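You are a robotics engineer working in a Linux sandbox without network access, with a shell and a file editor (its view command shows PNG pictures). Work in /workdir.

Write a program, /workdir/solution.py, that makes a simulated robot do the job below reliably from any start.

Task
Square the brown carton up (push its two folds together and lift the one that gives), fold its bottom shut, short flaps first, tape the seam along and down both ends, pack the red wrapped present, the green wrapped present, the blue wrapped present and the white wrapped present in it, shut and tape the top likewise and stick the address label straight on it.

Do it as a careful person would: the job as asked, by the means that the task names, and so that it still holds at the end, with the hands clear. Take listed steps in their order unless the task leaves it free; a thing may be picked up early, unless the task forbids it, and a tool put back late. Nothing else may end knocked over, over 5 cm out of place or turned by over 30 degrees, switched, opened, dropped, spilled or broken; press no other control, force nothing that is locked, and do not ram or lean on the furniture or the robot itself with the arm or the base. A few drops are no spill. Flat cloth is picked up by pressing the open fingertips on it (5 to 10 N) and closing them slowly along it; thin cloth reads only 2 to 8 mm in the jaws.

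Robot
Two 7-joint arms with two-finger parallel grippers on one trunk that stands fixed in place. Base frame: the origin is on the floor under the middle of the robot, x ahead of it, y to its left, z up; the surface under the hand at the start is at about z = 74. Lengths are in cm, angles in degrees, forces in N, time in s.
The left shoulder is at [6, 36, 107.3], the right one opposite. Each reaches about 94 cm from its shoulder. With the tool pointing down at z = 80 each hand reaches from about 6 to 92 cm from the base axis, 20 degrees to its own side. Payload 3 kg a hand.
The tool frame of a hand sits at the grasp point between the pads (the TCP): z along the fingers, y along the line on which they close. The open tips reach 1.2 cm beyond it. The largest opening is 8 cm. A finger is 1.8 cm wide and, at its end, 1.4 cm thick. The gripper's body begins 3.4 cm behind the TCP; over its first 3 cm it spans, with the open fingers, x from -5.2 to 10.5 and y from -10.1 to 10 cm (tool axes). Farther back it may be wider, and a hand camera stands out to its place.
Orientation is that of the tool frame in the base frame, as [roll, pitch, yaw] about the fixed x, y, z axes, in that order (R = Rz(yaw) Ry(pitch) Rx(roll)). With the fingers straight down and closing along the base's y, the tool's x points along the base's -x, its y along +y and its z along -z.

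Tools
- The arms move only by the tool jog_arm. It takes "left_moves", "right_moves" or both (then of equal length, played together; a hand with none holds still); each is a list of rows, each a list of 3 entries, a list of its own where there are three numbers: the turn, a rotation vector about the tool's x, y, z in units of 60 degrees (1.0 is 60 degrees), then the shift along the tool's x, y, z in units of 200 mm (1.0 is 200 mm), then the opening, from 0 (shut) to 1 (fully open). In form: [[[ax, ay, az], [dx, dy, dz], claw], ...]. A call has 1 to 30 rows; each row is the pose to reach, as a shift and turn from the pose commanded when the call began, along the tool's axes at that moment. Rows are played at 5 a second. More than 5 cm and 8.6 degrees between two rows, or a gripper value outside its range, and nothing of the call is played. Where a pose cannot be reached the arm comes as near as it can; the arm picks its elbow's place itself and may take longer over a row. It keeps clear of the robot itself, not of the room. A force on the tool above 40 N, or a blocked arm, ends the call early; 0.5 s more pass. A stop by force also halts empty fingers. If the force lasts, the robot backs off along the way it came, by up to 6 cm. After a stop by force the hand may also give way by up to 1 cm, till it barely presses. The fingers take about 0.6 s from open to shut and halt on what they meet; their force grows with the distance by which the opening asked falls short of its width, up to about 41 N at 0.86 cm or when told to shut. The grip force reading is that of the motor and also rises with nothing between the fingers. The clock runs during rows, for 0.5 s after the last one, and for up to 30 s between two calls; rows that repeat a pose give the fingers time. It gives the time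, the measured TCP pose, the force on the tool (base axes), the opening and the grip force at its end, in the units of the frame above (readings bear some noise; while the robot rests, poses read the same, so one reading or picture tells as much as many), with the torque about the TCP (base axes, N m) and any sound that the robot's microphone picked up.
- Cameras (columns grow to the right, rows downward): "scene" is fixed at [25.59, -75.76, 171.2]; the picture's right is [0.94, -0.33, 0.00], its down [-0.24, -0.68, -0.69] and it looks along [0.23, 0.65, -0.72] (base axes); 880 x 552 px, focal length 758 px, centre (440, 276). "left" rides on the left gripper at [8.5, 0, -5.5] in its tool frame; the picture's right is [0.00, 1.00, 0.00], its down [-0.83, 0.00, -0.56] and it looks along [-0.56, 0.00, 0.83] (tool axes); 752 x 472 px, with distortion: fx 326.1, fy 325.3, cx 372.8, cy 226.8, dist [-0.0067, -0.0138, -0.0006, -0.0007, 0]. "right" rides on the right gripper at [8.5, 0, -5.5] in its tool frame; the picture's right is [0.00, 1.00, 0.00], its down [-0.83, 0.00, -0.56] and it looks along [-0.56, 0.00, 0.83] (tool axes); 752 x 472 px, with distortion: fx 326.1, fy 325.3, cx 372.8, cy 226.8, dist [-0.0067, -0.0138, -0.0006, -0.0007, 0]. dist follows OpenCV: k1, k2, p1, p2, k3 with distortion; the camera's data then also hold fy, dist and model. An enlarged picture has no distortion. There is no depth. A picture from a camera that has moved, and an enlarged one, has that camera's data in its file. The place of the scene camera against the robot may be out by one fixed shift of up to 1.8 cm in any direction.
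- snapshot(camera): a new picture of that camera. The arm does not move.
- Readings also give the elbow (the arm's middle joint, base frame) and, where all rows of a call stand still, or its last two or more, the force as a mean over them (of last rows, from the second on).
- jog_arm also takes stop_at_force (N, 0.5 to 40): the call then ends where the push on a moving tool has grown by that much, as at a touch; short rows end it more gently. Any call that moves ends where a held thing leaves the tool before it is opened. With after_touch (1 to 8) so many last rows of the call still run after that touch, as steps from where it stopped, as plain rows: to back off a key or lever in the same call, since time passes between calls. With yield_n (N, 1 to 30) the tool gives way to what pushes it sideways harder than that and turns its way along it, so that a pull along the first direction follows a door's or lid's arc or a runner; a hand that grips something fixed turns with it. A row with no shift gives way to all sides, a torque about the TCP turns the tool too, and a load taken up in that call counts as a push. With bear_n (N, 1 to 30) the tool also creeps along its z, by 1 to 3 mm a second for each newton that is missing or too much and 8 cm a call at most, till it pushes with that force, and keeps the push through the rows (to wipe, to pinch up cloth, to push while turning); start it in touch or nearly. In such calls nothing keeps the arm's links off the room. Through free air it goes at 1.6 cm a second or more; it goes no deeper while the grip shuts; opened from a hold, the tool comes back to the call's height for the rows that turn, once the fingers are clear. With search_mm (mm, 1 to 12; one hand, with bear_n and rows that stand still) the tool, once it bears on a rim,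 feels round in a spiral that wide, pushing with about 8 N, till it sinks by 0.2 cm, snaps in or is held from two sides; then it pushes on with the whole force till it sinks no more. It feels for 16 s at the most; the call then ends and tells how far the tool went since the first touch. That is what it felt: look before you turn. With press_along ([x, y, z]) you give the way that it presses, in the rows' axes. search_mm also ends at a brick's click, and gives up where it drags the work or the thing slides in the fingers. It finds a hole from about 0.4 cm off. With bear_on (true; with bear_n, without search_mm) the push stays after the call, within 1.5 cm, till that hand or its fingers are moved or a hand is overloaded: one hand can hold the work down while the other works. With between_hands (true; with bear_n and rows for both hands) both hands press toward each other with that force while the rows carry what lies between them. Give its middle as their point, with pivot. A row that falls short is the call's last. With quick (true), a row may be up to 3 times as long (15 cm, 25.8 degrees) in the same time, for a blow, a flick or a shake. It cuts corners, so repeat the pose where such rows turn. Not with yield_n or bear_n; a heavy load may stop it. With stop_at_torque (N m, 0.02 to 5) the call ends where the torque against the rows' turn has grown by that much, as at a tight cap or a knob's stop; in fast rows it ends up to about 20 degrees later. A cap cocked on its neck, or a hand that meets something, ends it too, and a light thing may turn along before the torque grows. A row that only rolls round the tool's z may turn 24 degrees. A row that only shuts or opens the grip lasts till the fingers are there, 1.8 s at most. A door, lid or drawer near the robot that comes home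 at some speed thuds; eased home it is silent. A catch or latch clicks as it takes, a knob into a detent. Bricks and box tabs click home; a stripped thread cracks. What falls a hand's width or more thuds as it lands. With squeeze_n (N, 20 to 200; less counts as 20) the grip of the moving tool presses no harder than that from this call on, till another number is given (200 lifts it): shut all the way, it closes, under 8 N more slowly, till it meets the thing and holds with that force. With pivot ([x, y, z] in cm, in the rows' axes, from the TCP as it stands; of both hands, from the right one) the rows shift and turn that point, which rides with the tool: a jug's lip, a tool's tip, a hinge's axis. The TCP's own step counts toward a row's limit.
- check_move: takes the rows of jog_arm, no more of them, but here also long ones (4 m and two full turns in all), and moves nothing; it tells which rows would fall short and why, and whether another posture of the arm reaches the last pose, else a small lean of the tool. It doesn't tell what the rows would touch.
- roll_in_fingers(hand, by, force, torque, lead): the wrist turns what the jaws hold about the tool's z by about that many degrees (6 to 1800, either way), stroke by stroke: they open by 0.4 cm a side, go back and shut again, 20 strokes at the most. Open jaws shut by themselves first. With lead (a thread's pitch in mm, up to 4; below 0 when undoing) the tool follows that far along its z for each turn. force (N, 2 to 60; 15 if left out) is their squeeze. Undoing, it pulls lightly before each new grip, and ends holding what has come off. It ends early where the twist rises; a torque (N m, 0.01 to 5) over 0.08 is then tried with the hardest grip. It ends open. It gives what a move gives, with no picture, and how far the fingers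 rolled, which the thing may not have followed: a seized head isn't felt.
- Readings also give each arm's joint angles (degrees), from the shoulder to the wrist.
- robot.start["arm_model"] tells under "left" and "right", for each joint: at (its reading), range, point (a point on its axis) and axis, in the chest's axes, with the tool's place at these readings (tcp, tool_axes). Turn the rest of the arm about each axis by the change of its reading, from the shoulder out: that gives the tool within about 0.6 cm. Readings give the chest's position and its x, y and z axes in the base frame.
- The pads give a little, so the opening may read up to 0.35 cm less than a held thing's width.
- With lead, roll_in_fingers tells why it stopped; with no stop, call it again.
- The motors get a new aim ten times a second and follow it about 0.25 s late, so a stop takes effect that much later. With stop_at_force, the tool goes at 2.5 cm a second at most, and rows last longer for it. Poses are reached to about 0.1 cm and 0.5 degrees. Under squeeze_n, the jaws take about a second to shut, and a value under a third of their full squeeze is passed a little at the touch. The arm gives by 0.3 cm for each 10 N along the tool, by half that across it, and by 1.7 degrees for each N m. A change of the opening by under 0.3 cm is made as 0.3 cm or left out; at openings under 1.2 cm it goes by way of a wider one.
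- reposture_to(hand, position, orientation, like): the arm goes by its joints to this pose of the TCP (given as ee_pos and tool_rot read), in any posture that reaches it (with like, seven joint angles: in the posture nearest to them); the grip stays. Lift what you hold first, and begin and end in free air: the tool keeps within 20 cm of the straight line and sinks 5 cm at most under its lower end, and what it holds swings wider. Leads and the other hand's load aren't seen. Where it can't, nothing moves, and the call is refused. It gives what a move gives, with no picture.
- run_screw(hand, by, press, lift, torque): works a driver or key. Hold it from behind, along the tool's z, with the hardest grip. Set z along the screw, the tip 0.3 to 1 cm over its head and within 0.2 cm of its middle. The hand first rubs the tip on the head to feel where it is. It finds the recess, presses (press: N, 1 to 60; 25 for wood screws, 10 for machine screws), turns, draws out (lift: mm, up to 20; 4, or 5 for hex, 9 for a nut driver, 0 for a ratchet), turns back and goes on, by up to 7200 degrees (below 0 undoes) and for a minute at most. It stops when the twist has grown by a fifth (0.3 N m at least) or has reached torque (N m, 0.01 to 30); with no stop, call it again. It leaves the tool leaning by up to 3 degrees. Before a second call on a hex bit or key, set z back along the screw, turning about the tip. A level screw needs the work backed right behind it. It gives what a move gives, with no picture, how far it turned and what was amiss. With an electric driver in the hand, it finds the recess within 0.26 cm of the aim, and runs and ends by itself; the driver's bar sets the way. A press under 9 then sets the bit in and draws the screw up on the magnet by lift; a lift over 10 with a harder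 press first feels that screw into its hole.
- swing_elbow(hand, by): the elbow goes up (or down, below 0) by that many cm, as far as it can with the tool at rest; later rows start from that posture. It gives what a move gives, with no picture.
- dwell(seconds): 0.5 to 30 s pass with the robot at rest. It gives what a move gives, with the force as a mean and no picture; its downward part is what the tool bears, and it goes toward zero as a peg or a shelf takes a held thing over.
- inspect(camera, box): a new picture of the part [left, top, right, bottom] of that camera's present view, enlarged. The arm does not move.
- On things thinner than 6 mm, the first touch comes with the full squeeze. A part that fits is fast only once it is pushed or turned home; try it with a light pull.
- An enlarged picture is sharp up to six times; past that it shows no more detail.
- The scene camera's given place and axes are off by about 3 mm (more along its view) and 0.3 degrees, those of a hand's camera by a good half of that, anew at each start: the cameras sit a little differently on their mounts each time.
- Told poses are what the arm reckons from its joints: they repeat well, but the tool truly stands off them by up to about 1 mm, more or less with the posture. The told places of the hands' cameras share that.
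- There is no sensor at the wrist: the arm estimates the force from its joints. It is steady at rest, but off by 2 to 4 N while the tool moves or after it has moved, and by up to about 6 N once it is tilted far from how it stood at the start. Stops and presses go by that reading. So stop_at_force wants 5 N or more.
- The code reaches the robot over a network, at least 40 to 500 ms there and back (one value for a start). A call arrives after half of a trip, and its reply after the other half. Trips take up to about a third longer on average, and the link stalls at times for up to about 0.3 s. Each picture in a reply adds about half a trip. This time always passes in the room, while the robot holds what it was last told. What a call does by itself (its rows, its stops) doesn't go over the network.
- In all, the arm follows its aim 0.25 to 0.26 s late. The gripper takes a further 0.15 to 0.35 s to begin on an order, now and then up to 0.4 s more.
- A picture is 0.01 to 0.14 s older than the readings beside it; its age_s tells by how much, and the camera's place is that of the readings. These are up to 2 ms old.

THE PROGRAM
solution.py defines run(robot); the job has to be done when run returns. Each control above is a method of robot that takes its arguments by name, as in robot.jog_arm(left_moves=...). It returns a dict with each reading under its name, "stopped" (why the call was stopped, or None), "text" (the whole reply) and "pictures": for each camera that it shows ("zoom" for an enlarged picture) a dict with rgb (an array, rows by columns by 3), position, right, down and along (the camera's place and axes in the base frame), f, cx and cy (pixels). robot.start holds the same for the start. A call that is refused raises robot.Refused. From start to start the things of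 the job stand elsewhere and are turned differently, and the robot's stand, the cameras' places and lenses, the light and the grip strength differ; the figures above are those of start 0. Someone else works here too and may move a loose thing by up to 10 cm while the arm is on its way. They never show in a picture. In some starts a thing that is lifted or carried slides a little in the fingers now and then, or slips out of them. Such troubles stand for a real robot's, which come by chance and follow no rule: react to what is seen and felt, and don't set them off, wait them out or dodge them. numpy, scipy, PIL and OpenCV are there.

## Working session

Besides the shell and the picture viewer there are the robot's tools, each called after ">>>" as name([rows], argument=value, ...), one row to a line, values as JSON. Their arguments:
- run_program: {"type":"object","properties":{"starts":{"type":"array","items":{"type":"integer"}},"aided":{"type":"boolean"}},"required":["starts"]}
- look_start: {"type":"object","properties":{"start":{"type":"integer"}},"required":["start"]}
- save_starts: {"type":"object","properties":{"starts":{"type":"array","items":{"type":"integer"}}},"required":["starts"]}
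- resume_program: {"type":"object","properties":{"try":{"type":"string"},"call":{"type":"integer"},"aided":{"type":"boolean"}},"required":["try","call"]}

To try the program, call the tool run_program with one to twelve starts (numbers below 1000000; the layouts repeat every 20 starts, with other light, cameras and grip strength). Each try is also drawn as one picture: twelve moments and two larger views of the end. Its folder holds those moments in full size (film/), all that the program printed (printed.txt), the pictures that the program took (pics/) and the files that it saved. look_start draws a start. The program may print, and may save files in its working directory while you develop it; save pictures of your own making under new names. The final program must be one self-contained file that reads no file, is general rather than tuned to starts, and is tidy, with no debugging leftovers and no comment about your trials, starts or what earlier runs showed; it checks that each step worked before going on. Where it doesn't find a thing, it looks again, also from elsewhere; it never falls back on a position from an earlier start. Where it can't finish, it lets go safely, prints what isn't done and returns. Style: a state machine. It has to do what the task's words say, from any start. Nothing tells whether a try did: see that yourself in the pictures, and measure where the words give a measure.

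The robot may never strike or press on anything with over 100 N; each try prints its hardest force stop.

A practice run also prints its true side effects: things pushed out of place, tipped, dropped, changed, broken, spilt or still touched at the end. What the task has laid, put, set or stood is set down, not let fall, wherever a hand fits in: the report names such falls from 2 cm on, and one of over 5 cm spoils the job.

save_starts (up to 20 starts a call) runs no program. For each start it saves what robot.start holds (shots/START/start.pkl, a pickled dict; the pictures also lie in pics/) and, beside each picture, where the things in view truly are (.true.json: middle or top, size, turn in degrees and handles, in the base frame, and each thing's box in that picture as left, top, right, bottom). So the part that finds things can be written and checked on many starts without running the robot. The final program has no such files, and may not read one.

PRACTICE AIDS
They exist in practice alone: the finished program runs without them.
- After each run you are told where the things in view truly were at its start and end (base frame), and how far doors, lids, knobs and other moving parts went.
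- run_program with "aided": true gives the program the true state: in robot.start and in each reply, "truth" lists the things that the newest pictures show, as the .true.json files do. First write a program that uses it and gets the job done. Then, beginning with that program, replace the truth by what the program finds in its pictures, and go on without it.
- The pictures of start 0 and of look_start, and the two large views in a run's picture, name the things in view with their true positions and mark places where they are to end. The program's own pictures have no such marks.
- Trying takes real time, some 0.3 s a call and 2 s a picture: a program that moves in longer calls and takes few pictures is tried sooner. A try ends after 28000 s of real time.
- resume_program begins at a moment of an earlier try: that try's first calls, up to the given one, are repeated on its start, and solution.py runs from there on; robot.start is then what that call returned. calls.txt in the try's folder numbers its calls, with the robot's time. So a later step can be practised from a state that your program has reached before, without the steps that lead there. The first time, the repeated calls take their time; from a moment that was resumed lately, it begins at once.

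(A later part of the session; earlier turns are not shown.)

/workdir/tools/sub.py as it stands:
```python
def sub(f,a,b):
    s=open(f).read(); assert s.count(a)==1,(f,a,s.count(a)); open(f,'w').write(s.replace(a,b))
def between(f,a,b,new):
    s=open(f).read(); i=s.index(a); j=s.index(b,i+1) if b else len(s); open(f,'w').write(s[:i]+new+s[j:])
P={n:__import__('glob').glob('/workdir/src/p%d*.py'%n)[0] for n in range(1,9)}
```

```bash
cd /workdir; cat src/p5*.py src/p6*.py
```

```text
# ---------------------------------------------------------------- hand poses

TIP = vec(0, 0, 1.2)
TIP_EDGE = vec(0.9, 0, 1.2)
CAMERA = Pose([8.5, 0, -5.5], np.column_stack([(0, 1, 0), (-0.8268, 0, -0.5625), (-0.5625, 0, 0.8268)]))
WRIST = vec(0, 0, -21)
SIGN = {LEFT: 1, RIGHT: -1}
SHOULDER = {LEFT: vec(6, 36, 107.3), RIGHT: vec(6, -36, 107.3)}
EASY_REACH = (36, 73)


def tool(point, R, opening=None, offset=TIP):
    """The hand pose that puts its fingertips (or another point of it) there."""
    return Pose(np.asarray(point, float) - R @ offset, R, opening)


def facing(pose):
    """The yaw of a hand that points about down."""
    return bearing(-pose.R[:, 0])


def leaning(yaw, lean):
    """Like down(yaw), with the hand leaning away from its camera."""
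    return down(yaw) @ rot(Y, lean)


def aim_camera(position, target, up):
    along = unit(np.subtract(target, position))
    downward = unit(along * (up @ along) - up)
    return Pose(position, np.column_stack([np.cross(downward, along), downward, along])) @ CAMERA.inv()


def within_reach(hand, pose):
    """The pose, shifted on the level if it is too far from the shoulder or too near to it."""
    offset = pose @ WRIST - SHOULDER[hand]
    distance = np.hypot(*offset[:2])
    wanted = np.clip(distance, *np.sqrt(np.maximum(np.square(EASY_REACH) - offset[2] ** 2, 0)))
    return pose.moved(vec(*offset[:2], 0) * (wanted / distance - 1))


def left_wrist_bend(pose):
    """Seen from above, how far the fingers point to the right of the left arm's line; near 0 the wrist locks."""
    return wrap(bearing(pose @ WRIST - SHOULDER[LEFT]) - bearing(pose.R[:, 2]))


def overlook(sign, centre, z, yaw=65):
    """Fingers down beside the centre, on the left (+1) or right, the camera looking across it."""
    return Pose([*(centre[:2] - 13 * heading(-sign * yaw)[:2]), z], down(-sign * yaw), 8)


# In the flat carton's frame; sign +1 is the fold beside the short panel, the one that gives.

FLAT_HALF, FLAT_CREASE = 18.5, vec(3.5, 0, 0.35)
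FOLD_CONTACT = vec(-0.9, 0, 0.5)


def beside_fold(sign, gap, z=1.4):
    return Pose([-sign * (FLAT_HALF + 0.9 + gap), 0, z], down(90 - 90 * sign), 4)


def fold_lifted(angle, preload):
    return beside_fold(1, -preload).moved(22 * vec(1 - cos(angle), 0, sin(angle)))


def folds_opened(sign, corner, roll, tilt):
    """At a fold while the tube, opened to this corner angle, rolls on its lower crease."""
    if sign > 0:
        point = vec(-22 * cos(corner - roll) - 0.5, 0, 22 * sin(corner - roll))
        lean = rot(X, -0.25 * tilt) @ rot(Y, -0.83 * tilt)  # askew, or the left wrist would come straight
    else:
        point, lean = vec(15 * cos(roll) + 0.1, 0, 15 * sin(roll) + 0.5), rot(Y, tilt)
    return tool(FLAT_CREASE + point, lean @ down(90 - 90 * sign), 4, FOLD_CONTACT)


def at_lying_flap(out, rise, pitch=62, opening=5):
    """In a frame on the crease of the lying tube's upper bottom flap, x into the tube."""
    return Pose([-out, 0, rise], rot(Y, -pitch) @ down(-90), opening)


# In the standing carton's frame.

def against_flap(angle, radius, tilt, half_width, face):
    """(inward, up) from the crease of a fingertip that touches a flap's outer (+1) or inner (-1) face."""
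    normal, corner = vec(cos(angle), -sin(angle)), half_width * vec(cos(tilt), sin(tilt))
    on_flap = radius * vec(sin(angle), cos(angle)) - (face + 1) * SKIN * normal
    return on_flap - face * corner * np.clip(3 * normal @ corner, -1, 1)


def at_short(end, inward, z):
    """Shut fingers over a short flap; the long flap passes between them and the camera."""
    return tool([end * (11 - inward), 3.7, z], rot(Y, 35 * end) @ down(-90), 0)


def push_short(end, angle):
    return at_short(end, *against_flap(angle, np.interp(angle, (90, 128), (4.5, 4)), 35, 1.4, 1))


def at_long(side, inward, z, tilt):
    return tool([0, side * (7.5 - inward), z + LONG_CREASE], rot(X, -side * tilt) @ down(-90 * side), 0)


def push_long_in(side, angle):
    radius, tilt = np.interp(angle, (-20, 0, 50, 90), (7, 6.5, 6.5, 5)), np.interp(angle, (30, 90), (35, 50))
    return at_long(side, *against_flap(angle, radius, tilt, 0.9, 1), tilt)


def push_long_out(side, angle):
    return at_long(side, *against_flap(angle, 6, 10, 0.9, -1), 10)


def on_long_flap(angle, radius):
    """(distance from the seam, height) of a point on a long flap's outer face."""
    return (HALF_WIDTH - radius * sin(angle) + SKIN * cos(angle),
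            LONG_CREASE + radius * cos(angle) + SKIN * sin(angle))


def pinch_right_flap(angle):
    return Pose([0, -HALF_WIDTH + 5.5 * sin(angle), 5.9], down(0), 4)


def press_short_flaps(x, z, lean):
    """One finger on each short flap, close to the left long flap."""
    return tool([x, 4.4 + z * sin(lean), z], rot(X, -lean) @ down(-90), 8)


def on_long_edge(side, angle, rise=-0.5, tilt=None):
    """Shut fingertips on a long flap's free edge: pushing its face instead would tip the carton over."""
    tilt = tilt or np.interp(angle, (0, 40, 60, 90), (20, 35, 35, 55))
    (y, z), slope = on_long_flap(angle, FLAP - 0.9), max(tilt, 90 - angle)
    return tool([-2.8 * side, side * (y - 0.9 * cos(slope)), z + 0.9 * sin(slope) + rise],
                rot(X, -side * tilt) @ down(-90 * side), 0)


def on_long_flaps(angle, rise=0):
    """At the near end, one finger on each long flap."""
    y, z = on_long_flap(angle, 5.3)
    return tool([-7, 0, z + rise], rot(Y, -15) @ down(0), min(2 * y, 8), TIP_EDGE)


def hold_beside_tape(rise):
    return tool([5, 4.5, LID + rise], rot(X, -25) @ down(-90), 5, TIP_EDGE)


GUN_GRIP = Pose([-4.1, -1.77, 0], leaning(0, 8), 0)
GUN_BESIDE_WALL = -(HALF_WIDTH + SKIN + 4)


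def gun_raised(share):
    """In the frame in which the gun lies: raised about its nose and rolled, so that it does not sag in the jaws."""
    R, nose = rot(Y, 20 * share) @ rot(X, 55 * share), GUN_ROLLER - 2.9 * Z
    return tool(nose + np.hypot(*R[:2, 2]) * Z, R, offset=nose)


def gun_way(first, last):
    """The gun's frames from one to the other, with its roller on a straight line."""
    roller = Pose(GUN_ROLLER)
    return [(first @ roller).toward(last @ roller, share) @ roller.inv() for share in np.linspace(0, 1, 7)]


def gun_on_lid(x, rise, tilt, y=0):
    """The gun's frame with its roller's axis at x on the seam, the handle tilted toward -x."""
    return tool([x, y, LID + rise], rot(Y, -tilt) @ np.column_stack([-Z, X, -Y]), offset=GUN_ROLLER)


def on_gun_roll(gun, yaw, lean):
    """Shut fingertips on top of the roll of a gun that lies flat, leans or stands on its rim."""
    top = min(2.6 / max(abs(gun.R[2, 2]), 0.1), 5.4 / max(np.hypot(*gun.R[:2, 2]), 0.1))
    hub = gun @ (GUN_HUB.mean(0) * (1, 1, 0))
    return tool(hub + top * Z, rot(np.cross(hub - SHOULDER[RIGHT], Z), lean) @ down(yaw), 0)


def on_gun_tail(lean, twist, back=0):
    """In the gun's frame: at the end of its handle, where the gun can swing between the pads."""
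    return tool([-13.2, -1.77, 0], leaning(0, lean) @ rot(Z, twist), 6, (0.4 + back) * Z)


def lay_by_tail(slope, lean, twist):
    """In the frame in which the gun is to lie: its nose is on the table and its handle this far from upright."""
    rise = 29.6 * cos(slope) + 3.1 * sin(slope) - 2.9
    return Pose([15.4 - 28.6 * sin(slope), -1.77, rise], leaning(0, lean) @ rot(Z, twist), 0)


FLIP_GRIP_Z, FLIP_Z, FLIP_END_Z = TABLE + 11.2, TABLE + 18.5, TABLE + 6.7


def squeeze_wall(side, z, turn, gap, yaw=0):
    """Open fingertips on a long wall of a carton turned about its cross axis; z counts from the frame."""
    tilt, carton = 15 * cos(turn), Pose([0, 0, z], rot(Z, yaw) @ rot(Y, turn))
    point = [0, side * (HALF_WIDTH + SKIN + gap + 0.9 * abs(sin(tilt))), 0]
    return carton @ tool(point, rot(X, -side * (90 - tilt)) @ down(-90 * side), 8)


def lay_label(skew, angle, opening=0, back=0):
    """Holding the label's near end while the rest, standing on its far end, is tipped to this angle."""
    bend = [5.2 - 7.6 * cos(angle), 3.6, LID + 7.6 * sin(angle)]
    held = tool(bend, rot(Y, skew / 5 - 38 - 12 * angle / 57) @ down(-90), opening, TIP + (2.4 + back) * Z)
    return held @ tool(TIP, rot(Y, skew), opening)


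def under_label(skew, inward, rise, opening):
    """In the label's frame, with the lower finger's tip this far past its free end, the hand skewed to the left."""
    return tool([LABEL[0, 0] + inward, 0, rise], rot(Y, -50) @ leaning(-90, skew), opening, TIP - opening / 2 * Y)


# ---------------------------------------------------------------- room to work in

WALL = box((0, 120), (0, 50), (0, 100))
LEAFLET = box((0, 15), (-21, 21), (0, 28.2))


def cloud(solids):
    """Points about 1.5 cm apart on the lines between each solid's corners, as far as they are low enough to hit."""
    points = []
    for solid in solids:
        first, second = np.triu_indices(len(solid))
        shares = np.linspace(0, 1, 7)[:, None, None]
        points.append((solid[first] * shares + solid[second] * (1 - shares)).reshape(-1, 3))
    points = np.concatenate(points)
    rim = np.concatenate(solids)
    points = np.vstack([rim, points[np.unique(np.floor(points / 2.5), axis=0, return_index=True)[1]]])
    return points[points[:, 2] < TABLE + 30]


def clearances(points, things):
    """Distance of the points from each (frame, solid), below 0 inside it."""
    distances = []
    for frame, solid in things:
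        local = frame.inv() @ points
        beyond = np.maximum(solid.min(0) - local, local - solid.max(0))
        if solid is GUN_ROLL:
            beyond = np.c_[np.hypot(*(local - solid.mean(0))[:, :2].T) - 5.4, beyond[:, 2]]
        distances.append((np.linalg.norm(np.maximum(beyond, 0), axis=1) + np.minimum(beyond.max(1), 0)).min())
    return np.array(distances)


def room_beside(carton, grasp):
    """How far a hand that comes down to this pose stays from the carton."""
    return clearances(cloud(hand_at(grasp) + hand_at(grasp.up(4))), carton.parts()).min()


class Scene:
    """Where the things around the carton are."""

    def __init__(self):
        self.edge = self.right_end = self.left_end = None
        self.leaflet = self.gun = self.label = self.feeder = self.board = None
        self.presents = {}

    def small_things(self):
        things = [(self.feeder, FEEDER), (self.label, UNDER_LABEL), (self.board, BOARD)]
        things += [(self.gun, part) for part in (GUN_HANDLE, GUN_ROLL, GUN_NOSE)]
        things += [(present.frame, present_solid(present.size)) for present in self.presents.values() if present]
        return [(frame, solid) for frame, solid in things if frame is not None]

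    def obstacles(self):
        things = self.small_things() + [(level(0, self.left_end, 0), WALL)]
        if self.leaflet:
            things.append((self.leaflet @ Pose([0, 0, 0], rot(Y, LEAFLET_LEAN)), LEAFLET))
        return things

    def crowding(self, points, carton=None, room=2.5):
        return np.sum(np.maximum(room - clearances(points, self.obstacles() + (carton.parts() if carton else [])), 0) ** 2)

    def best_place(self, poses, solids, yaws, wish, lacks=lambda frame: ()):
        """(x, y, yaw) of a level frame in which these (hand, pose) pairs and solids have room and easy reach."""
        points = cloud(solids + [solid for _, pose in poses for solid in hand_at(pose)])
        wrists = np.array([pose @ WRIST for _, pose in poses])
        shoulders = np.array([SHOULDER[hand] for hand, _ in poses])

        def comfort(p):
            frame = level(*p, 0)
            reach = np.linalg.norm(frame @ wrists - shoulders, axis=1)
            from_other = np.hypot(*(frame @ wrists - shoulders * (1, -1, 1))[:, :2].T)
            excess = vec((EASY_REACH[0] - reach.min()) / 4, (reach.max() - EASY_REACH[1]) / 3, 26 - from_other.min(),
                         self.edge + 15 - p[0], yaws[0] - p[2], p[2] - yaws[1], *lacks(frame))
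            detour = np.sum(((p - wish) / (30, 30, 60)) ** 2)
            return -self.crowding(frame @ points) - np.sum(np.maximum(excess, 0) ** 2) - detour
        starts = box(self.edge + np.arange(15, 30, 4), wish[1] + np.arange(-12, 13, 4), np.linspace(*yaws, 4))
        tries = [climb(comfort, start, (2, 2, 4), 3) for start in sorted(starts, key=comfort)[-3:]]
        return max(tries, key=lambda result: result[1])[0]

    def place_for_squaring(self, flat):
        table = level(0, 0, 0)
        poses = [(hand, table @ beside_fold(sign, 1)) for hand, sign in SIGN.items()]
        poses.append((LEFT, level(-1, -5, 90, TABLE + 14) @ at_lying_flap(12, 0)))
        return level(*self.best_place(poses, [table @ FLAT], (-95, -72), vec(*flat.p[:2], -85)))

    def risk(self, poses, carton):
        """Under 1 if the right arm has room and reach for these poses."""
        solids, excess = [], []
        for pose in poses:
            wrist, hand = pose @ WRIST, hand_at(pose)
            reach, elbow = np.linalg.norm(wrist - SHOULDER[RIGHT]), (wrist + SHOULDER[RIGHT]) / 2 + 6 * Z
            solids += hand + [np.vstack([end + 5 * CORNERS for end in (wrist, elbow)])]
            excess += [3 * (TABLE + 0.3 - np.concatenate(hand)[:, 2].min()), (33 - reach) / 2, reach - 76,
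                       (abs(wrap(facing(pose) - 40)) - 130) / 5, 20 * (0.6 + pose.R[2, 2])]
        return self.crowding(cloud(solids), carton, 1.2) + np.sum(np.maximum(excess, 0) ** 2)

    def safest(self, options, poses_of, carton):
        """The option with the most upright hand among those that are safe, None if there is none."""
        options = sorted(options, key=lambda option: poses_of(*option)[0].R[2, 2])
        return next((option for option in options if self.risk(poses_of(*option), carton) < 1), None)

    def pull_for(self, gun, home, carton):
        """How to shift a fallen gun: off its rim, out from behind the carton, or toward its place."""
        away, solids = -carton.frame.R[:, 1], gun_solids(gun)
        if abs(gun.R[2, 2]) < 0.5:
            side = -8 * unit(gun.R[:, 2] * (1, 1, 0))
            return min((side, -side), key=lambda way: self.crowding(cloud(solids) + way, carton, 1) - way @ side / 50)
        beside = min((np.concatenate(solids) - carton.frame.p) @ away)
        if beside < 10:
            return away * (14 - beside)
        way = (home.p - gun.p) * (1, 1, 0)
        way += away * max(18 - beside - way @ away, 0)
        return way * min(1, 15 / np.linalg.norm(way))

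    def way_aside(self, carton, side, grasp):
        """A short shift of the carton, away from this side, that gives the hand room for the grasp."""
        outline = cloud(carton.solids())

        def cost(way):
            lacks = vec(2 - room_beside(carton, grasp.moved(-way)), self.edge + 14 - (carton.frame.p + way)[0])
            return np.sum(np.maximum(lacks, 0) ** 2) + self.crowding(outline + way, None, 1.5) + np.linalg.norm(way) / 10
        return min((length * heading(carton.frame.yaw - side * angle)
                    for length in (4, 7, 10, 13) for angle in range(45, 136, 15)), key=cost)

    def way_to_slide(self, flat, goal):
        """Frames of the flat carton on a way that bends round what it would meet."""
        outline = cloud([FLAT])

        def way(bend):
            return [flat.toward(goal, share).moved(vec(*bend, 0) * sin(180 * share))
                    for share in np.linspace(0, 1, 13)[1:]]
        bend, _ = climb(lambda b: -sum(self.crowding(frame @ outline) for frame in way(b)) - b @ b / 4,
                        (0, 0), (2, 2), 2)
        return way(bend)

    def place_for_taping(self, z, wish):
        """For the bottom, with the carton on its flaps, there must also be room to turn it over."""
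        frame = level(0, 0, 0, z)
        guns = frame @ [gun_on_lid(*at) for at in ((14, -6, 0, GUN_BESIDE_WALL), (14, -6, 0), (12.4, 2.8, 0),
                                                   (-13.2, -1.8, 66), (-12, -5, 66), (-15, -5, 30), (-15, -4, 10, GUN_BESIDE_WALL))]
        poses = [(RIGHT, gun @ GUN_GRIP) for gun in guns]
        solids = [solid for gun in guns for solid in gun_solids(gun)] + [drum(0, 0, 14, (TABLE, TABLE + 8))]
        if z == ON_FLAPS:
            poses += [(hand, squeeze_wall(sign, height, turn, 1.5)) for hand, sign in SIGN.items()
                      for height, turn in ((FLIP_GRIP_Z, 0), (FLIP_END_Z, 180))]
            solids.append(box((-11, 11), (-15.5, 15.5), (TABLE + 6, TABLE + 10)))

        def lacks(place):
            """At the near wall the gun's handle points at the right shoulder, which is widest at its own height."""
            gap = np.hypot(*(place @ guns[3] @ GUN_TAIL - SHOULDER[RIGHT])[:2])
            return [2 * ((12.5 if z == ON_FLAPS else 9.5) - gap)]
        return level(*self.best_place(poses, solids, (0, 21 if z == ON_FLAPS else 28), vec(*wish[:2], 15), lacks), z)
```

```bash
cd /workdir; cat src/p1*.py src/p7*.py; cat /tmp/ed.py
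```

```text
"""Square, tape, pack and label a carton with two arms. Units: cm, degrees, N."""
from collections import Counter, namedtuple
from contextlib import contextmanager
from copy import copy

import cv2
import numpy as np
from scipy.spatial.transform import Rotation

LEFT, RIGHT = HANDS = ('left', 'right')
X, Y, Z = np.eye(3)
TABLE = 74.0


# ---------------------------------------------------------------- geometry

def vec(*values):
    return np.array(values, float)


def unit(v):
    return np.asarray(v, float) / np.linalg.norm(v)


def sin(angle):
    return np.sin(np.radians(angle))


def cos(angle):
    return np.cos(np.radians(angle))


def wrap(angle, period=360):
    return (angle + period / 2) % period - period / 2


def heading(angle):
    return vec(cos(angle), sin(angle), 0)


def bearing(v):
    return np.degrees(np.arctan2(v[1], v[0]))


def rot(axis, angle):
    x, y, z = unit(axis)
    cross = np.array([[0, -z, y], [z, 0, -x], [-y, x, 0]])
    return np.eye(3) + sin(angle) * cross + (1 - cos(angle)) * cross @ cross


def rotvec(R):
    return np.degrees(Rotation.from_matrix(R).as_rotvec())


def down(yaw=0):
    """Fingers straight down, the hand camera looking along the heading yaw."""
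    return np.column_stack([-heading(yaw), heading(yaw + 90), -Z])


class Pose:
    """A rigid frame, for a hand also with an opening. `pose @ other` maps poses, points or lists of them."""

    def __init__(self, p, R=np.eye(3), opening=None):
        self.p, self.R, self.opening = np.array(p, float), R, opening

    def __matmul__(self, other):
        if isinstance(other, list):
            return [self @ item for item in other]
        if isinstance(other, Pose):
            return Pose(self.p + self.R @ other.p, self.R @ other.R, other.opening)
        return np.asarray(other, float) @ self.R.T + self.p

    @property
    def yaw(self):
        return bearing(self.R[:, 0])

    def inv(self):
        return Pose(-self.R.T @ self.p, self.R.T)

    def jaws(self, opening):
        return Pose(self.p, self.R, opening)

    def moved(self, shift):
        return Pose(self.p + shift, self.R, self.opening)

    def up(self, rise):
        return self.moved(Z * rise)

    def at_height(self, z):
        return self.up(z - self.p[2])

    def toward(self, other, share):
        turn = Rotation.from_rotvec(np.radians(share * rotvec(self.R.T @ other.R)))
        opening = self.opening
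        if opening is not None and other.opening is not None:
            opening += share * (other.opening - opening)
        return Pose(self.p + share * (other.p - self.p), self.R @ turn.as_matrix(), opening)

    def gap(self, other):
        return np.linalg.norm(self.p - other.p), np.linalg.norm(rotvec(self.R.T @ other.R))


def level(x, y, yaw, z=TABLE):
    return Pose([x, y, z], rot(Z, yaw))


def box(xs, ys, zs):
    return np.array([(x, y, z) for x in xs for y in ys for z in zs], float)


def drum(x, y, radius, zs):
    return np.array([(x + radius * cos(a), y + radius * sin(a), z) for z in zs for a in range(0, 360, 15)])


def climb(score, start, steps, rounds=4):
    """Pattern search for the highest score, halving the steps after each round."""
    best, steps = np.array(start, float), np.array(steps, float)
    top = score(best)
    for _ in range(rounds):
        moves = [sign * step for step in np.diag(steps) if step.any() for sign in (1, -1)]
        for _ in range(25):
            before = top
            for move in moves:
                value = score(best + move)
                if value > top:
                    best, top = best + move, value
            if top == before:
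                break
        steps /= 2
    return best, top


# ---------------------------------------------------------------- the robot

class Trouble(Exception):
    """A step did not work."""


class Slip(Trouble):
    """What a hand carried has left it."""


class Arms:
    """Moves the hands through poses in the base frame and keeps their readings."""

    def __init__(self, robot):
        self.robot, self.sounds, self.table_colour = robot, [], {}
        self.read(robot.start)
        self.aim, self.trail, self.stopped = dict(self.pose), [], set()

    def read(self, reply):
        self.sounds += str(reply.get('heard') or '').replace(',', ' ').split()
        if 'left_ee_pos' in reply:
            self.pose = {hand: Pose(reply[f'{hand}_ee_pos'],
                                    Rotation.from_euler('xyz', reply[f'{hand}_tool_rot'], degrees=True).as_matrix(),
                                    reply[f'{hand}_opening']) for hand in HANDS}
            self.force = {hand: np.array(reply[f'{hand}_force']) for hand in HANDS}
            self.squeeze = {hand: reply[f'{hand}_grasp_force'] for hand in HANDS}
            self.joints = {hand: np.array(reply[f'{hand}_joint angles']) for hand in HANDS}

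    def call(self, tool_name, **arguments):
        try:
            reply = getattr(self.robot, tool_name)(**arguments)
        except self.robot.Refused as refusal:
            raise Trouble(f'{tool_name} was refused: {refusal}')
        self.read(reply)
        return reply

    def rows(self, paths, step, turn):
        """The hands' paths in step with each other, cut into rows of at most step cm and turn degrees."""
        rows = [dict(self.aim)]
        for index in range(max(map(len, paths.values()))):
            start = rows[-1]
            goal = {**start, **{hand: path[min(index, len(path) - 1)] for hand, path in paths.items()}}
            count = int(np.ceil(max(max(np.divide(start[hand].gap(goal[hand]), (step, turn))) for hand in paths)
                                - 1e-6)) or 1
            rows += [{hand: start[hand].toward(goal[hand], share) for hand in HANDS}
                     for share in np.arange(1, count + 1) / count]
        return rows[1:]

    def move(self, left=None, right=None, step=3.5, turn=8, **options):
        """Go through these poses; True if stop_at_force ended the move at a touch."""
        paths = {hand: path if isinstance(path, list) else [path]
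                 for hand, path in zip(HANDS, (left, right)) if path is not None}
        rows = self.rows(paths, step, turn)
        for part in np.array_split(rows, -(-len(rows) // 30)):
            moves = {f'{hand}_moves': [self.jog_row(hand, row[hand]) for row in part] for hand in paths}
            reply = self.call('jog_arm', **moves, **options)
            problem = reply['stopped'] or next((key for key in reply if 'out of reach' in key), None)
            passed = [self.aim, *part]
            if not problem:
                self.trail += passed[:-1]
                self.aim = dict(part[-1])
                continue
            nearest = np.argmin([sum(row[hand].gap(self.pose[hand])[0] for hand in paths) for row in passed])
            self.trail += passed[:nearest]
            self.stopped.update(HANDS)
            self.aim = {hand: self.pose[hand].jaws(passed[nearest][hand].opening) for hand in HANDS}
            if 'as much as was asked' in problem:
                return True
            raise (Slip if 'left the tool' in problem else Trouble)(problem.split(';')[0])
        return False

    def jog_row(self, hand, pose):
        change = self.aim[hand].inv() @ pose
        return [(rotvec(change.R) / 60).tolist(), (change.p / 20).tolist(), float(np.clip(pose.opening / 8, 0, 1))]

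    def move_both(self, frame, pose_of, stations, **options):
        """Mirrored moves: pose_of(sign, *station) in the frame, for each station in turn."""
        return self.move(**{hand: [frame @ pose_of(sign, *np.atleast_1d(station)) for station in stations]
                            for hand, sign in SIGN.items()}, **options)

    def travel(self, above, **goals):
        """Up to this height, across, and down to the goals in free air, where an aim lost in a stop is set right."""
        self.move(**{hand: [self.aim[hand].up(max(above - self.aim[hand].p[2], 0)),
                            goal.up(max(above - goal.p[2], 0)), goal] for hand, goal in goals.items()})
        for hand in self.stopped & set(goals):
            self.aim[hand] = self.pose[hand].jaws(goals[hand].opening)
        self.stopped -= set(goals)

    @contextmanager
    def carrying(self):
        """Should a move fail in here, what the hands still hold is taken back the way it came."""
        self.trail = []
        try:
            yield
        except Trouble as trouble:
            if self.trail and not isinstance(trouble, Slip):
                self.move(**{hand: [row[hand] for row in self.trail[::-1]] for hand in HANDS}, stop_at_force=25)
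            raise

    def withdraw(self, hand, height):
        """Open the fingers if they hold something, feel back along them and rise to this height."""
        aim, width = self.aim[hand], self.pose[hand].opening
        if aim.p[2] < height - 1:
            if aim.opening < width - 0.1:
                self.grip(hand, width + 1.5)
            self.move(**{hand: self.aim[hand].moved(-6 * aim.R[:, 2])}, stop_at_force=15)
            self.move(**{hand: self.aim[hand].up(max(height - self.aim[hand].p[2], 0))}, step=1.5)

    def grip(self, hand, opening, **options):
        """The opening that the fingers come to."""
        self.move(**{hand: self.aim[hand].jaws(opening)}, **options)
        return self.pose[hand].opening

    def unwind(self):
        """With the fingers down in free air: bring arms that have wound themselves up back to elbow up."""
        for hand, sign in SIGN.items():
            aim, third = self.aim[hand], 10 + 10 * sign
            if abs(self.joints[hand][2] - third) > 25 or abs(self.joints[hand][4]) > 60:
                like = [0, 10, third, 115, 0, 55, float(sign * facing(aim) + 20)]
                self.call('reposture_to', hand=hand, position=aim.p.tolist(), like=like,
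                          orientation=Rotation.from_matrix(aim.R).as_euler('xyz', degrees=True).tolist())

    def look(self, hand, hidden=()):
        other = LEFT if hand == RIGHT else RIGHT
        picture = self.call('snapshot', camera=hand)['pictures'][hand]
        view = View(picture, hand_at(self.pose[hand])[:3] + hand_at(self.pose[other]) + list(hidden))
        if hand not in self.table_colour:
            self.table_colour[hand] = view.table_colour()
        view.balance(self.table_colour[hand])
        return view
from sub import *
between(P[6],"    def way_aside(","    def way_to_slide(",'''    def place_on_board(self, yaw, grip, size, carton):
        """The frame with the most room for a present that the left hand holds at this pose within it."""
        def cost(place):
            solids = hand_at(place @ grip) + [place @ present_solid(size)]
            return self.crowding(cloud(solids), carton, 3) + (wrap(facing(place @ grip) + 55) / 130) ** 8
        return min((level(*(self.board @ point)[:2], yaw + turn, TABLE + BOARD[-1, 2])
                    for point in box((-5.5, 0, 5.5), (-4.5, 0, 4.5), (0,)) for turn in (0, -45, 45)), key=cost)

    def way_to_slide(''')
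between(P[8],"    def draw_carton_aside(","    def topple(",'''    def fetch_present(self, name):
        """It lies too close to the carton for an upright hand, so a leaning one takes it to the board."""
        arms, (frame, size) = self.arms, self.scene.presents[name]
        ways = [[frame @ level(0, 0, turn + skew, 0) @ tool(size[2] * Z, leaning(0, lean), 8, (back - 0.6) * Z)
                 for back in (0, 3, 6, 14)]
                for turn in range(0, 360, 90) for skew in (0, -20, 20) for lean in (0, -15, -30, 15, 30, 45)
                if abs(rot(Z, turn) @ size)[1] < 6]
        way = self.clearest(name, ways)
        arms.travel(TABLE + 25, left=way[-1])
        arms.move(left=way[0], step=0.5, stop_at_force=10)
        self.put_on_board(name, frame, size)

    def put_on_board(self, name, frame, size):
        """Grip the present that stands on this frame and set it down where the board has room."""
        arms, scene = self.arms, self.scene
        scene.presents[name] = None
        expect(arms.grip(LEFT, 0, squeeze_n=20) > 2.4, f'the {name} present was missed')
        held, width = arms.aim[LEFT], arms.pose[LEFT].opening
        grip = frame.inv() @ held.jaws(width + 1.2)
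        place = scene.place_on_board(frame.yaw, grip, size, self.carton)
        goal = (place @ grip).jaws(0)
        with arms.carrying():
            arms.move(left=[held.up(1), held.up(1) @ Pose(-10 * Z, opening=0)] if outside else held, step=0.5)
            arms.travel(TABLE + 20, left=goal.up(5))
        arms.move(left=goal.up(-2), step=0.4, stop_at_force=7)
        arms.grip(LEFT, grip.opening)
        scene.presents[name] = Present(place, size)

''')
```

```bash
cd /workdir; cat src/p4*.py; grep -n "BOARD\b\|^PRESENTS\|def present_solid\|def hand_at\|def hand_solids" -A2 src/p3*.py | head -60; cat dev/probe.py
```

```text
# ---------------------------------------------------------------- the carton
# Its frame lies in the middle of the upper short creases, x along the long walls. Flap angles count inward
# from upright. Side +1 is the long flap at +y, end +1 the short flap at +x.

HALF_LENGTH, HALF_WIDTH, SKIN, FLAP = 11.2, 7.7, 0.2, 7.5
LONG_CREASE, LID, FLUTES_PER_CM = 0.35, 0.6, 1.3
ON_FLAPS, ON_BOTTOM = TABLE + 17.3, TABLE + 9.95


class Carton:
    """The standing carton: its frame, its shear and the angles of its upper flaps."""

    def __init__(self, frame, shear=0, long=(0, 0), short=(0, 0)):
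        self.frame, self.shear = frame, shear
        self.long, self.short = dict(zip((1, -1), long)), dict(zip((1, -1), short))

    @classmethod
    def of(cls, params, z):
        return cls(level(*params[:3], z), params[3], params[4:6], params[6:8])

    def params(self):
        return vec(*self.frame.p[:2], self.frame.yaw, self.shear, *self.long.values(), *self.short.values())

    def flap(self, index, angle):
        """(frame, solid) of an upper flap at this angle: the long ones at +y and -y, the short ones at +x and -x."""
        sign, across = (1, -1)[index % 2], heading(90 - self.shear)
        crease, axis, half_width = ((sign * HALF_WIDTH * across + LONG_CREASE * Z, -sign * X, 11) if index < 2
                                    else (sign * HALF_LENGTH * X, sign * across, 7.3))
        frame = Pose(crease, rot(axis, -angle) @ np.column_stack([axis, np.cross(Z, axis), Z]))
        return self.frame @ frame, box((-half_width, half_width), (-SKIN, SKIN), (0, FLAP))

    def parts(self):
        """(frame, solid) of the body and the flaps."""
        body = box((-HALF_LENGTH - SKIN, HALF_LENGTH + SKIN), (-HALF_WIDTH - SKIN, HALF_WIDTH + SKIN),
                   (TABLE - self.frame.p[2], LONG_CREASE)) @ np.array([X, heading(90 - self.shear), Z])
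        return [(self.frame, body)] + [self.flap(*flap) for flap in enumerate(self.params()[4:])]

    def solids(self):
        return [frame @ solid for frame, solid in self.parts()]

    def between_short_flaps(self, y):
        """The x of the middle of the gap between the short flaps."""
        return FLAP * (sin(self.short[-1]) - sin(self.short[1])) / 2 + y * sin(np.clip(self.shear, -3, 3))

    def placed(self, frame):
        return Carton(frame, self.shear, self.long.values(), self.short.values())


def flutes(view, frame, solid):
    """How strongly the flutes of the card, which show only in a cut edge, show along this flap's free edge."""
    if unit(frame.inv() @ view.position - FLAP * Z)[2] < 0.1:
        return 0
    x = np.linspace(-1, 1, 4)[:, None] * (solid[-1, 0] - 2.8) + np.linspace(-2.3, 2.3, 47)
    light = sample(view.light, view.project(frame @ (x[..., None] * X + FLAP * Z)))
    light = (light - light.mean(1, keepdims=True)) * np.hanning(47)
    finer, at, coarser = (abs(np.mean(light * np.exp(2j * np.pi * x * (FLUTES_PER_CM + detuning)), 1))
                          for detuning in (0.45, 0, -0.45))
    return np.median(4 * at - 2 * (finer + coarser))


def flap_angle(views, carton, index):
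    """A flap hardly shows in the silhouette, so its free edge is sought; where none shows, the belief stands."""
    belief, angles = carton.params()[4 + index], np.arange(-80 if index < 2 else -12, 80, 1.5)
    if index >= 2 and min(carton.long.values()) > 26:
        return belief
    scores = [sum(flutes(view, *carton.flap(index, angle)) for view in views) for angle in angles]
    return angles[np.argmax(scores)] if max(scores) > (0.05 if belief > 75 else 0.02) else belief


def fit_carton(views, guess):
    """The carton near this guess that fills the most cardboard in the pictures: (area, carton, match)."""
    def carton(params):
        return Carton.of(params, guess.frame.p[2])

    def fitted(params, spread):
        return fit(views, cardboard, lambda p: carton(p).solids(), params, spread)
    params, _ = fitted(guess.params(), (3, 3, 8, 0, 0, 0, 0, 0))
    for _ in range(3):
        outlined, match = fitted(params, (0.5, 0.5, 2, 4, 6, 6, 6, 6))
        params = np.r_[outlined[:4], [flap_angle(views, carton(outlined), index) for index in range(4)]]
        if abs(params - outlined).max() < 8:
            break
    area = sum((cardboard(view) * view.seen)[view.cover(carton(params).solids())].sum() for view in views)
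    return area, carton(params), match


def taped_share(views, frame):
    """How much of the seam shows the tape, which is warmer in colour than the card on either side of it."""
    points = frame @ box(np.arange(-10, 10.1, 1), (-5, -0.7, 0.7, 5), (LID,)).reshape(-1, 4, 3)
    taped = []
    for view in views:
        warm = sample(view.warm, view.project(points))
        taped.append(warm[:, 1:3].min(1) - warm[:, ::3].mean(1) > 0.25)
    return np.mean(np.any(taped, 0))


def find_inside(views, name, frame):
    """About where in the carton's frame a present shows inside it, None if it does not."""
    grid, points = box(np.arange(-44, 45) / 4, np.arange(-30, 31) / 4, (-5,)).reshape(89, 61, 3), []
    for view in views:
        paper = sample(wrapping(view, name), view.project(frame @ grid)) > 0
        points += list(grid[cv2.erode(np.uint8(paper), np.ones((5, 5)), borderValue=0) > 0])
    return np.mean(points, 0) if len(points) > 20 else None


def best_carton(views, guesses):
    _, carton, match = max((fit_carton(views, guess) for guess in guesses), key=lambda result: result[0])
    return carton if match > 0.6 else None


def lying_solid(x, y, yaw, corner):
    """The carton as a tube on its front wall, opened to this corner angle; x, y is that wall's middle."""
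    lean = 2 * HALF_WIDTH * vec(cos(corner), 0, sin(corner))
    wall = box((-HALF_LENGTH - 0.1, HALF_LENGTH + 0.1), (-12.5, 12.5), (0,))
    return level(x, y, yaw) @ np.vstack([wall, wall + lean + 2 * SKIN * Z])


def find_lying_carton(views, flat):
    """(x, y, yaw, corner angle) of the opened tube that was this flat carton."""
    start = (*(flat @ vec(-7.5, 0, 0))[:2], flat.yaw, 65)
    params, match = fit(views, cardboard, lambda p: [lying_solid(*p)], start, (3, 3, 8, 12))
    return params if match > 0.6 and params[3] > 35 else None
5:PRESENTS = {'red': (7.0, 4.4, 3.4), 'green': (5.0, 5.0, 3.8), 'blue': (6.6, 4.0, 2.8), 'white': (5.6, 4.6, 3.2)}
6-Present = namedtuple('Present', 'frame size')
7:BOARD = box((-9.5, 9.5), (-8.5, 8.5), (0, 0.8))
8-LABEL_Z = TABLE + 7.5
9-LABEL = box((-5.7, 5.7), (-3.8, 3.8), (0,))
--
202:    place, score = spot(plan, [(-1, rectangle(-11.5, 11.5, -10.5, 10.5)), (1, BOARD)], range(0, 180, 4))
203-    return level(*place) if score > 0.6 else None
204-
--
206:def present_solid(size):
207-    return box((-size[0] / 2, size[0] / 2), (-size[1] / 2, size[1] / 2), (0, size[2]))
208-
--
255:                on_board = (abs(board.inv() @ vec(*p[:2], TABLE)) < BOARD[-1])[:2].all()
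256:                return level(*p, TABLE + on_board * BOARD[-1, 2])
257-
258-            def match(p):
--
274:def hand_solids(opening):
275-    """Convex pieces of a gripper in its tool frame: fingers, body, box, camera, wrist."""
276-    half = opening / 2
--
283:def hand_at(pose):
284-    return pose @ hand_solids(pose.opening or 0)
"""Instrumentation around dev/main.py: log.txt (calls), brief.txt (states, estimates vs truth), look_N.pkl, state_N.pkl."""
import sys, glob, pickle, shutil, time, traceback, os, numpy as np
import main as M
from gap import armgap
from main import *
class S: state=''; n=0; t=0; truth={}; now={}; elbow=0; looks=[]; minm=(99,'')
LOG=open('log.txt','a'); BR=open('brief.txt','a')
def log(*a): print(*a,file=LOG,flush=True)
def brief(*a): print(*a,file=BR,flush=True); log('==',*a)
r1=lambda v,d=1: str(np.round(np.asarray(v,float),d).tolist()).replace(' ','')
ri=lambda v: str(np.round(np.asarray(v,float)).astype(int).tolist()).replace(' ','')
RANGE=np.array([[-164,164],[-99,99],[-164,164],[6,174],[-164,164],[-33,179],[-209,119]])
def key(t): return t['name']+(str(t['size'][0]) if t['name']=='wrapped present' else '')
call0=Arms.call
def call(self,name,**k):
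    S.n+=1; f=sys._getframe(1); where=[]
    while f:
        if isinstance(f.f_locals.get('self'),Job) and f.f_code.co_name not in('run','f'): where.append('%s:%d'%(f.f_code.co_name,f.f_lineno))
        f=f.f_back
    try: r=call0(self,name,**k)
    except Trouble as e: brief(f'#{S.n} REFUSED',where[:2],str(e)[:200]); raise
    S.t=r.get('t',S.t)
    if r.get('truth'): S.now={key(t):t for t in r['truth']}; S.truth.update(S.now)
    if name in('snapshot','inspect'): log(f'#{S.n} {name} {k.get("camera")}',' '.join(where[:2])); return r
    hands=[h for h in HANDS if h+'_moves' in k or k.get('hand')==h]
    extra=[str(r['stopped'])[:130]] if r.get('stopped') else []
    extra+=[k_+':'+str(v)[:120] for k_,v in r.items() if 'out of reach' in k_ or k_=='heard' and v]
    o=[f'#{S.n} t{S.t:.0f}',name[:3] if name!='jog_arm' else '',' '.join(where[:2])]
    for h in hands:
        if S.state=='tape' and h==RIGHT: o.append('roller'+r1(S.job.carton.frame.inv()@self.pose[h]@GUN_GRIP.inv()@GUN_ROLLER-LID*Z,2)+'FK'+ri(self.force[h]@S.job.carton.frame.R)+('B' if 'bear_n' in k else '')+'M'+r1(np.array(r['right_moment'])@S.job.carton.frame.R,2))
        o.append(f'| {h[0]}{r1(self.pose[h].p)} F{ri(self.force[h])} o{self.pose[h].opening} g{r[h+"_grasp_force"]:.0f} q{ri(self.joints[h])}')
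        m=np.minimum(self.joints[h]-RANGE[:,0],RANGE[:,1]-self.joints[h])
        if m.min()<S.minm[0]: S.minm=(round(m.min()),f'{h[0]}J{m.argmin()+1}#{S.n}')
    g=armgap(self.joints[LEFT],self.joints[RIGHT])
    if g[0]<2.5: extra.append('armgap %.1f %s'%g)
    S.elbow=max(S.elbow,r['left_elbow'][1]); log(*o,*extra)
    odd=[e for e in extra if 'as much as was asked' not in e and not set(e[6:].replace(',',' ').split())<={'rip','snap'}]
    big=[h[0]+ri(self.force[h]) for h in HANDS if np.linalg.norm(self.force[h])>19]
    if odd or big: brief(f'#{S.n}',where[:2],*odd,*big)
    return r
Arms.call=call
from gap import gap as handgap
rows0=Arms.rows
def rows(self,paths,step,turn):
    R=rows0(self,paths,step,turn); worst=(3,'')
    for row in R[::2]+R[-1:]:
        p={**self.aim,**row}
        if p[LEFT].gap(p[RIGHT])[0]<32: worst=min(worst,handgap(p[LEFT],p[RIGHT],worst[0]))
    if worst[0]<2.2 and 'fold_short' not in S.state: brief(f'#{S.n+1} gap',*worst)
    return R
Arms.rows=rows
look0=Arms.look
def look(self,hand,hidden=()):
    v=look0(self,hand,hidden); v.n=S.n
    pickle.dump(dict(hand=hand,pose=self.pose,hidden=list(hidden),colour=self.table_colour[hand],truth=S.now,position=v.position),open(f'look_{S.n}.pkl','wb'))
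    return v
Arms.look=look
def true_carton(T,like):
    try:
        f=vec(*T['brown carton']['centre']); yaw=T['brown carton']['yaw']; th=T['brown carton left wall']['now']
        b=vec(*T['brown carton back wall']['centre']); c=(f+b)/2
    except KeyError: return None
    return c,wrap(yaw-like,180)+like,th
def flaps(T,z):
    e='bottom' if z>88 else 'top'
    return ri([T.get(f'brown carton {w} {e} flap',{}).get('now',999) for w in('front','back','left','right')])
fit0=M.fit_carton
def fitc(views,guess):
    a,c,m=fit0(views,guess); c.match=m; S.last=c if not getattr(S,'last',None) or a>S.area else S.last; S.area=max(a,getattr(S,'area',-1e9)); return a,c,m
M.fit_carton=fitc
best0=M.best_carton
def best(views,guesses):
    S.last=None; S.area=-1e9; got=best0(views,guesses); c=S.last; m=c.match; p=c.params(); T=S.truth; tc=true_carton(T,p[2])
    o=[f' #{S.n} carton',r1(p[:3]),'z%.0f'%c.frame.p[2],'sh%.0f'%p[3],'L'+ri(p[4:6]),'S'+ri(p[6:]),'m%.2f'%m]
    if tc: o+=['| err',r1(c.frame.R.T@(c.frame.p-tc[0]-4.7*Z)),'%.1f'%(p[2]-tc[1]),'th%.0f'%tc[2],flaps(T,c.frame.p[2])]
    brief(*o); pickle.dump(dict(looks=[v.n for v in views],guesses=guesses,got=c,truth=dict(T)),open(f'fit_{S.n}.pkl','wb')); return got
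M.best_carton=best
def spy(name,truth):
    f0=getattr(M,name)
    def f(*a,**k):
        r=r0=f0(*a,**k)
        if isinstance(r,Present):
            if not np.allclose(r.size,PRESENTS[a[1]]): brief('  tumbled',a[1],r.size)
            r=r.frame
        try: e=truth(r,*a)
        except Exception as x: e=''
        if e is not None: brief(f' #{S.n}',name,a[1] if name=='find_present' else '','NONE' if r is None else (r1([*r.p[:2],r.yaw]) if isinstance(r,Pose) else r1(r)),e)
        return r0
    setattr(M,name,f)
def off(r,k,turn=0,per=360,d=(0,0,0),quiet=True):
    t=S.truth[k]; c=level(*t['centre'][:2],t['yaw'])@vec(*d)
    if r is None: return 'true'+r1(t['centre'])+str(t['yaw'])+' tilt'+str(t.get('tilt'))
    e=[r.p[0]-c[0],r.p[1]-c[1],wrap(r.yaw-t['yaw']-turn,per)]
    return None if quiet and max(map(abs,e[:2]))<0.5 and abs(e[2])<2.5 else 'err'+r1(e)+' z%.1f'%t['centre'][2]
spy('find_flat_carton',lambda r,*a: off(r,'brown carton',d=(7.5,0,0),quiet=False))
spy('find_lying_carton',lambda r,*a: r1(S.truth['brown carton']['centre'])+str(S.truth['brown carton']['yaw'])+' th%.0f'%S.truth['brown carton left wall']['now'])
spy('find_gun',lambda r,*a: off(r,'red tape gun'))
spy('find_label',lambda r,*a: off(r,'address label',90))
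spy('find_label_on_lid',lambda r,*a: off(r,'address label',90,180,quiet=False)+' tilt%d'%S.truth['address label']['tilt'])
spy('find_present',lambda r,v,n,*a: off(r,'wrapped present%.1f'%PRESENTS[n][0],0,90 if n=='green' else 180))
fallen0=M.find_fallen_gun
def fallen(views,guess=None):
    t0=time.time(); g=fallen0(views,guess); t=S.truth.get('red tape gun')
    brief(f' #{S.n} fallen','NONE' if g is None else r1(g.p)+' x'+r1(g.R[:,0],2)+' z'+r1(g.R[:,2],2),'true',t and (t['centre'],t['yaw'],t.get('tilt')),[v.n for v in views],'%.0fs'%(time.time()-t0)); return g
M.find_fallen_gun=fallen
def stowed(job):
    K=job.carton.frame.at_height(TABLE); o=[]
    for n,s in PRESENTS.items():
        t=S.truth.get('wrapped present%.1f'%s[0])
        if t and (f'pack the {n} present' in job.done or n==job.unpacked()[0]): o.append(n[0]+r1(K.inv()@vec(*t['centre']))+'t%d'%t['tilt'])
    return ' '.join(o)
STATES='survey slide_carton square stand_up fold_short_flaps fold_long_flaps hold_flaps_shut take_gun fetch_gun tape check_taped turn_over open_long_flaps pack take_out raise_long_flaps take_label stick_label park look_again'.split()
SOURCE=None
class Stop(BaseException): pass
def run(robot,stop=None,states=STATES,first=None):
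    shutil.copy(M.__file__,'main_used.py'); job=S.job=Job(robot); state='survey'; t0=time.time()
    S.t=robot.start['t']
    if S.t>0.5:
        for f in sorted(glob.glob('/workdir/runs/*/state_*_*.pkl'),key=os.path.getmtime,reverse=True):
            if abs(float(f[:-4].split('_')[-1])-S.t)<1.5 and (not SOURCE or SOURCE in f):
                d=pickle.load(open(f,'rb'))
                if all(d['arms']['pose'][h].gap(job.arms.pose[h])[0]<0.3 for h in HANDS): break
        else: raise SystemExit('no saved state')
        job.__dict__.update(d['job']); job.arms.__dict__.update(d['arms']); S.n=d['n']; S.truth=d['truth']; state=first or d['state']
    def wrap_state(name):
        f0=getattr(Job,name)
        def f(self):
            pickle.dump(dict(job={k:v for k,v in self.__dict__.items() if k!='arms'},arms={k:v for k,v in self.arms.__dict__.items() if k!='robot'},n=S.n,truth=S.truth,state=name),open('state_%d_%.1f.pkl'%(S.n,S.t),'wb'))
            brief(f'>{name} #{S.n} t{S.t:.0f}',stowed(self) if name in('raise_long_flaps','take_label','take_out') or name=='pack' and self.lifted else '')
            S.state=name
            if stop and stop(name,self): raise Stop
            try: return f0(self)
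            except Trouble as e: brief(f'TROUBLE #{S.n}',name,str(e)[:150]); raise
        f.__name__=name; setattr(Job,name,f)
    for name in states: wrap_state(name)
    try: job.run(getattr(job,state))
    except Stop: pass
    except Exception: brief(traceback.format_exc()[-900:]); raise
    finally: brief(f'END #{S.n} t{S.t:.0f} real{time.time()-t0:.0f} elbow{S.elbow:.0f}/{job.scene.left_end or 0:.0f} margin{S.minm} done{len(job.done)}')

# ---- deliberate drops, to practise the recoveries
def sabotage(robot,presents=0,gun=None,plan=None):
    rng=np.random.default_rng(int(abs(np.sum(robot.start['pictures']['left']['rgb'][::7,::7].astype(int))))+int(time.time()))
    names=list(rng.permutation(list(PRESENTS))[:presents])
    D={n:('across',rng.uniform(5,22)) if rng.random()<0.6 else ('down',rng.uniform(10,24)) for n in names}
    if gun: D['gun']=(gun,rng.choice(['out','back']),rng.uniform(0.05,0.95))
    if plan: D=dict(plan)
    brief('sabotage',D); call1=Arms.call
    def call(self,name,**k):
        job=S.job; hit=None
        if name=='jog_arm':
            f=sys._getframe(1); stack=[]
            while f: stack.append(f.f_code.co_name); f=f.f_back
            def poses(h): return [self.aim[h]@Pose(20*np.array(s),Rotation.from_rotvec(np.radians(60*np.array(t))).as_matrix()) for t,s,c in k[h+'_moves']]
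            n=job.unpacked()[0] if job.unpacked() else None
            if S.state=='pack' and n in D and 'left_moves' in k and self.aim[LEFT].opening==0 and self.pose[LEFT].opening>2.5:
                kind,v=D[n]
                for i,p in enumerate(poses(LEFT)):
                    r=np.hypot(*(p.p-job.carton.frame.p)[:2])
                    if p.p[2]>TABLE+8 and (r<v if kind=='across' else r<4 and p.p[2]<TABLE+v): hit=(LEFT,i,n,p); break
            if 'gun' in D and 'carry_gun' in stack and job.end==D['gun'][0] and ('put_gun_back' in stack)==(D['gun'][1]=='back'):
                i=int(D['gun'][2]*len(k['right_moves'])); hit=(RIGHT,i,'gun',poses(RIGHT)[i])
        if not hit: return call1(self,name,**k)
        h,i,n,p=hit; del D[n]; rows=k[h+'_moves']; w=min((self.pose[h].opening+1.0)/8,1); j=max(i-3,0)
        rows=rows[:j]+[[r[0],r[1],w] for r in rows[j:i+2]]; rows+=[rows[-1]]*3
        r=dict(call1(self,name,**{h+'_moves':rows[:30]})); call1(self,name,**{h+'_moves':[[[0,0,0],[0,0,0],0.0]]})
        brief('DROP',n,'at K',r1(job.carton.frame.at_height(TABLE).inv()@p.p),'o',self.pose[h].opening)
        r['stopped']='stopped in row %d (%s hand): the held thing left the tool'%(i,h); return r
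    Arms.call=call
```

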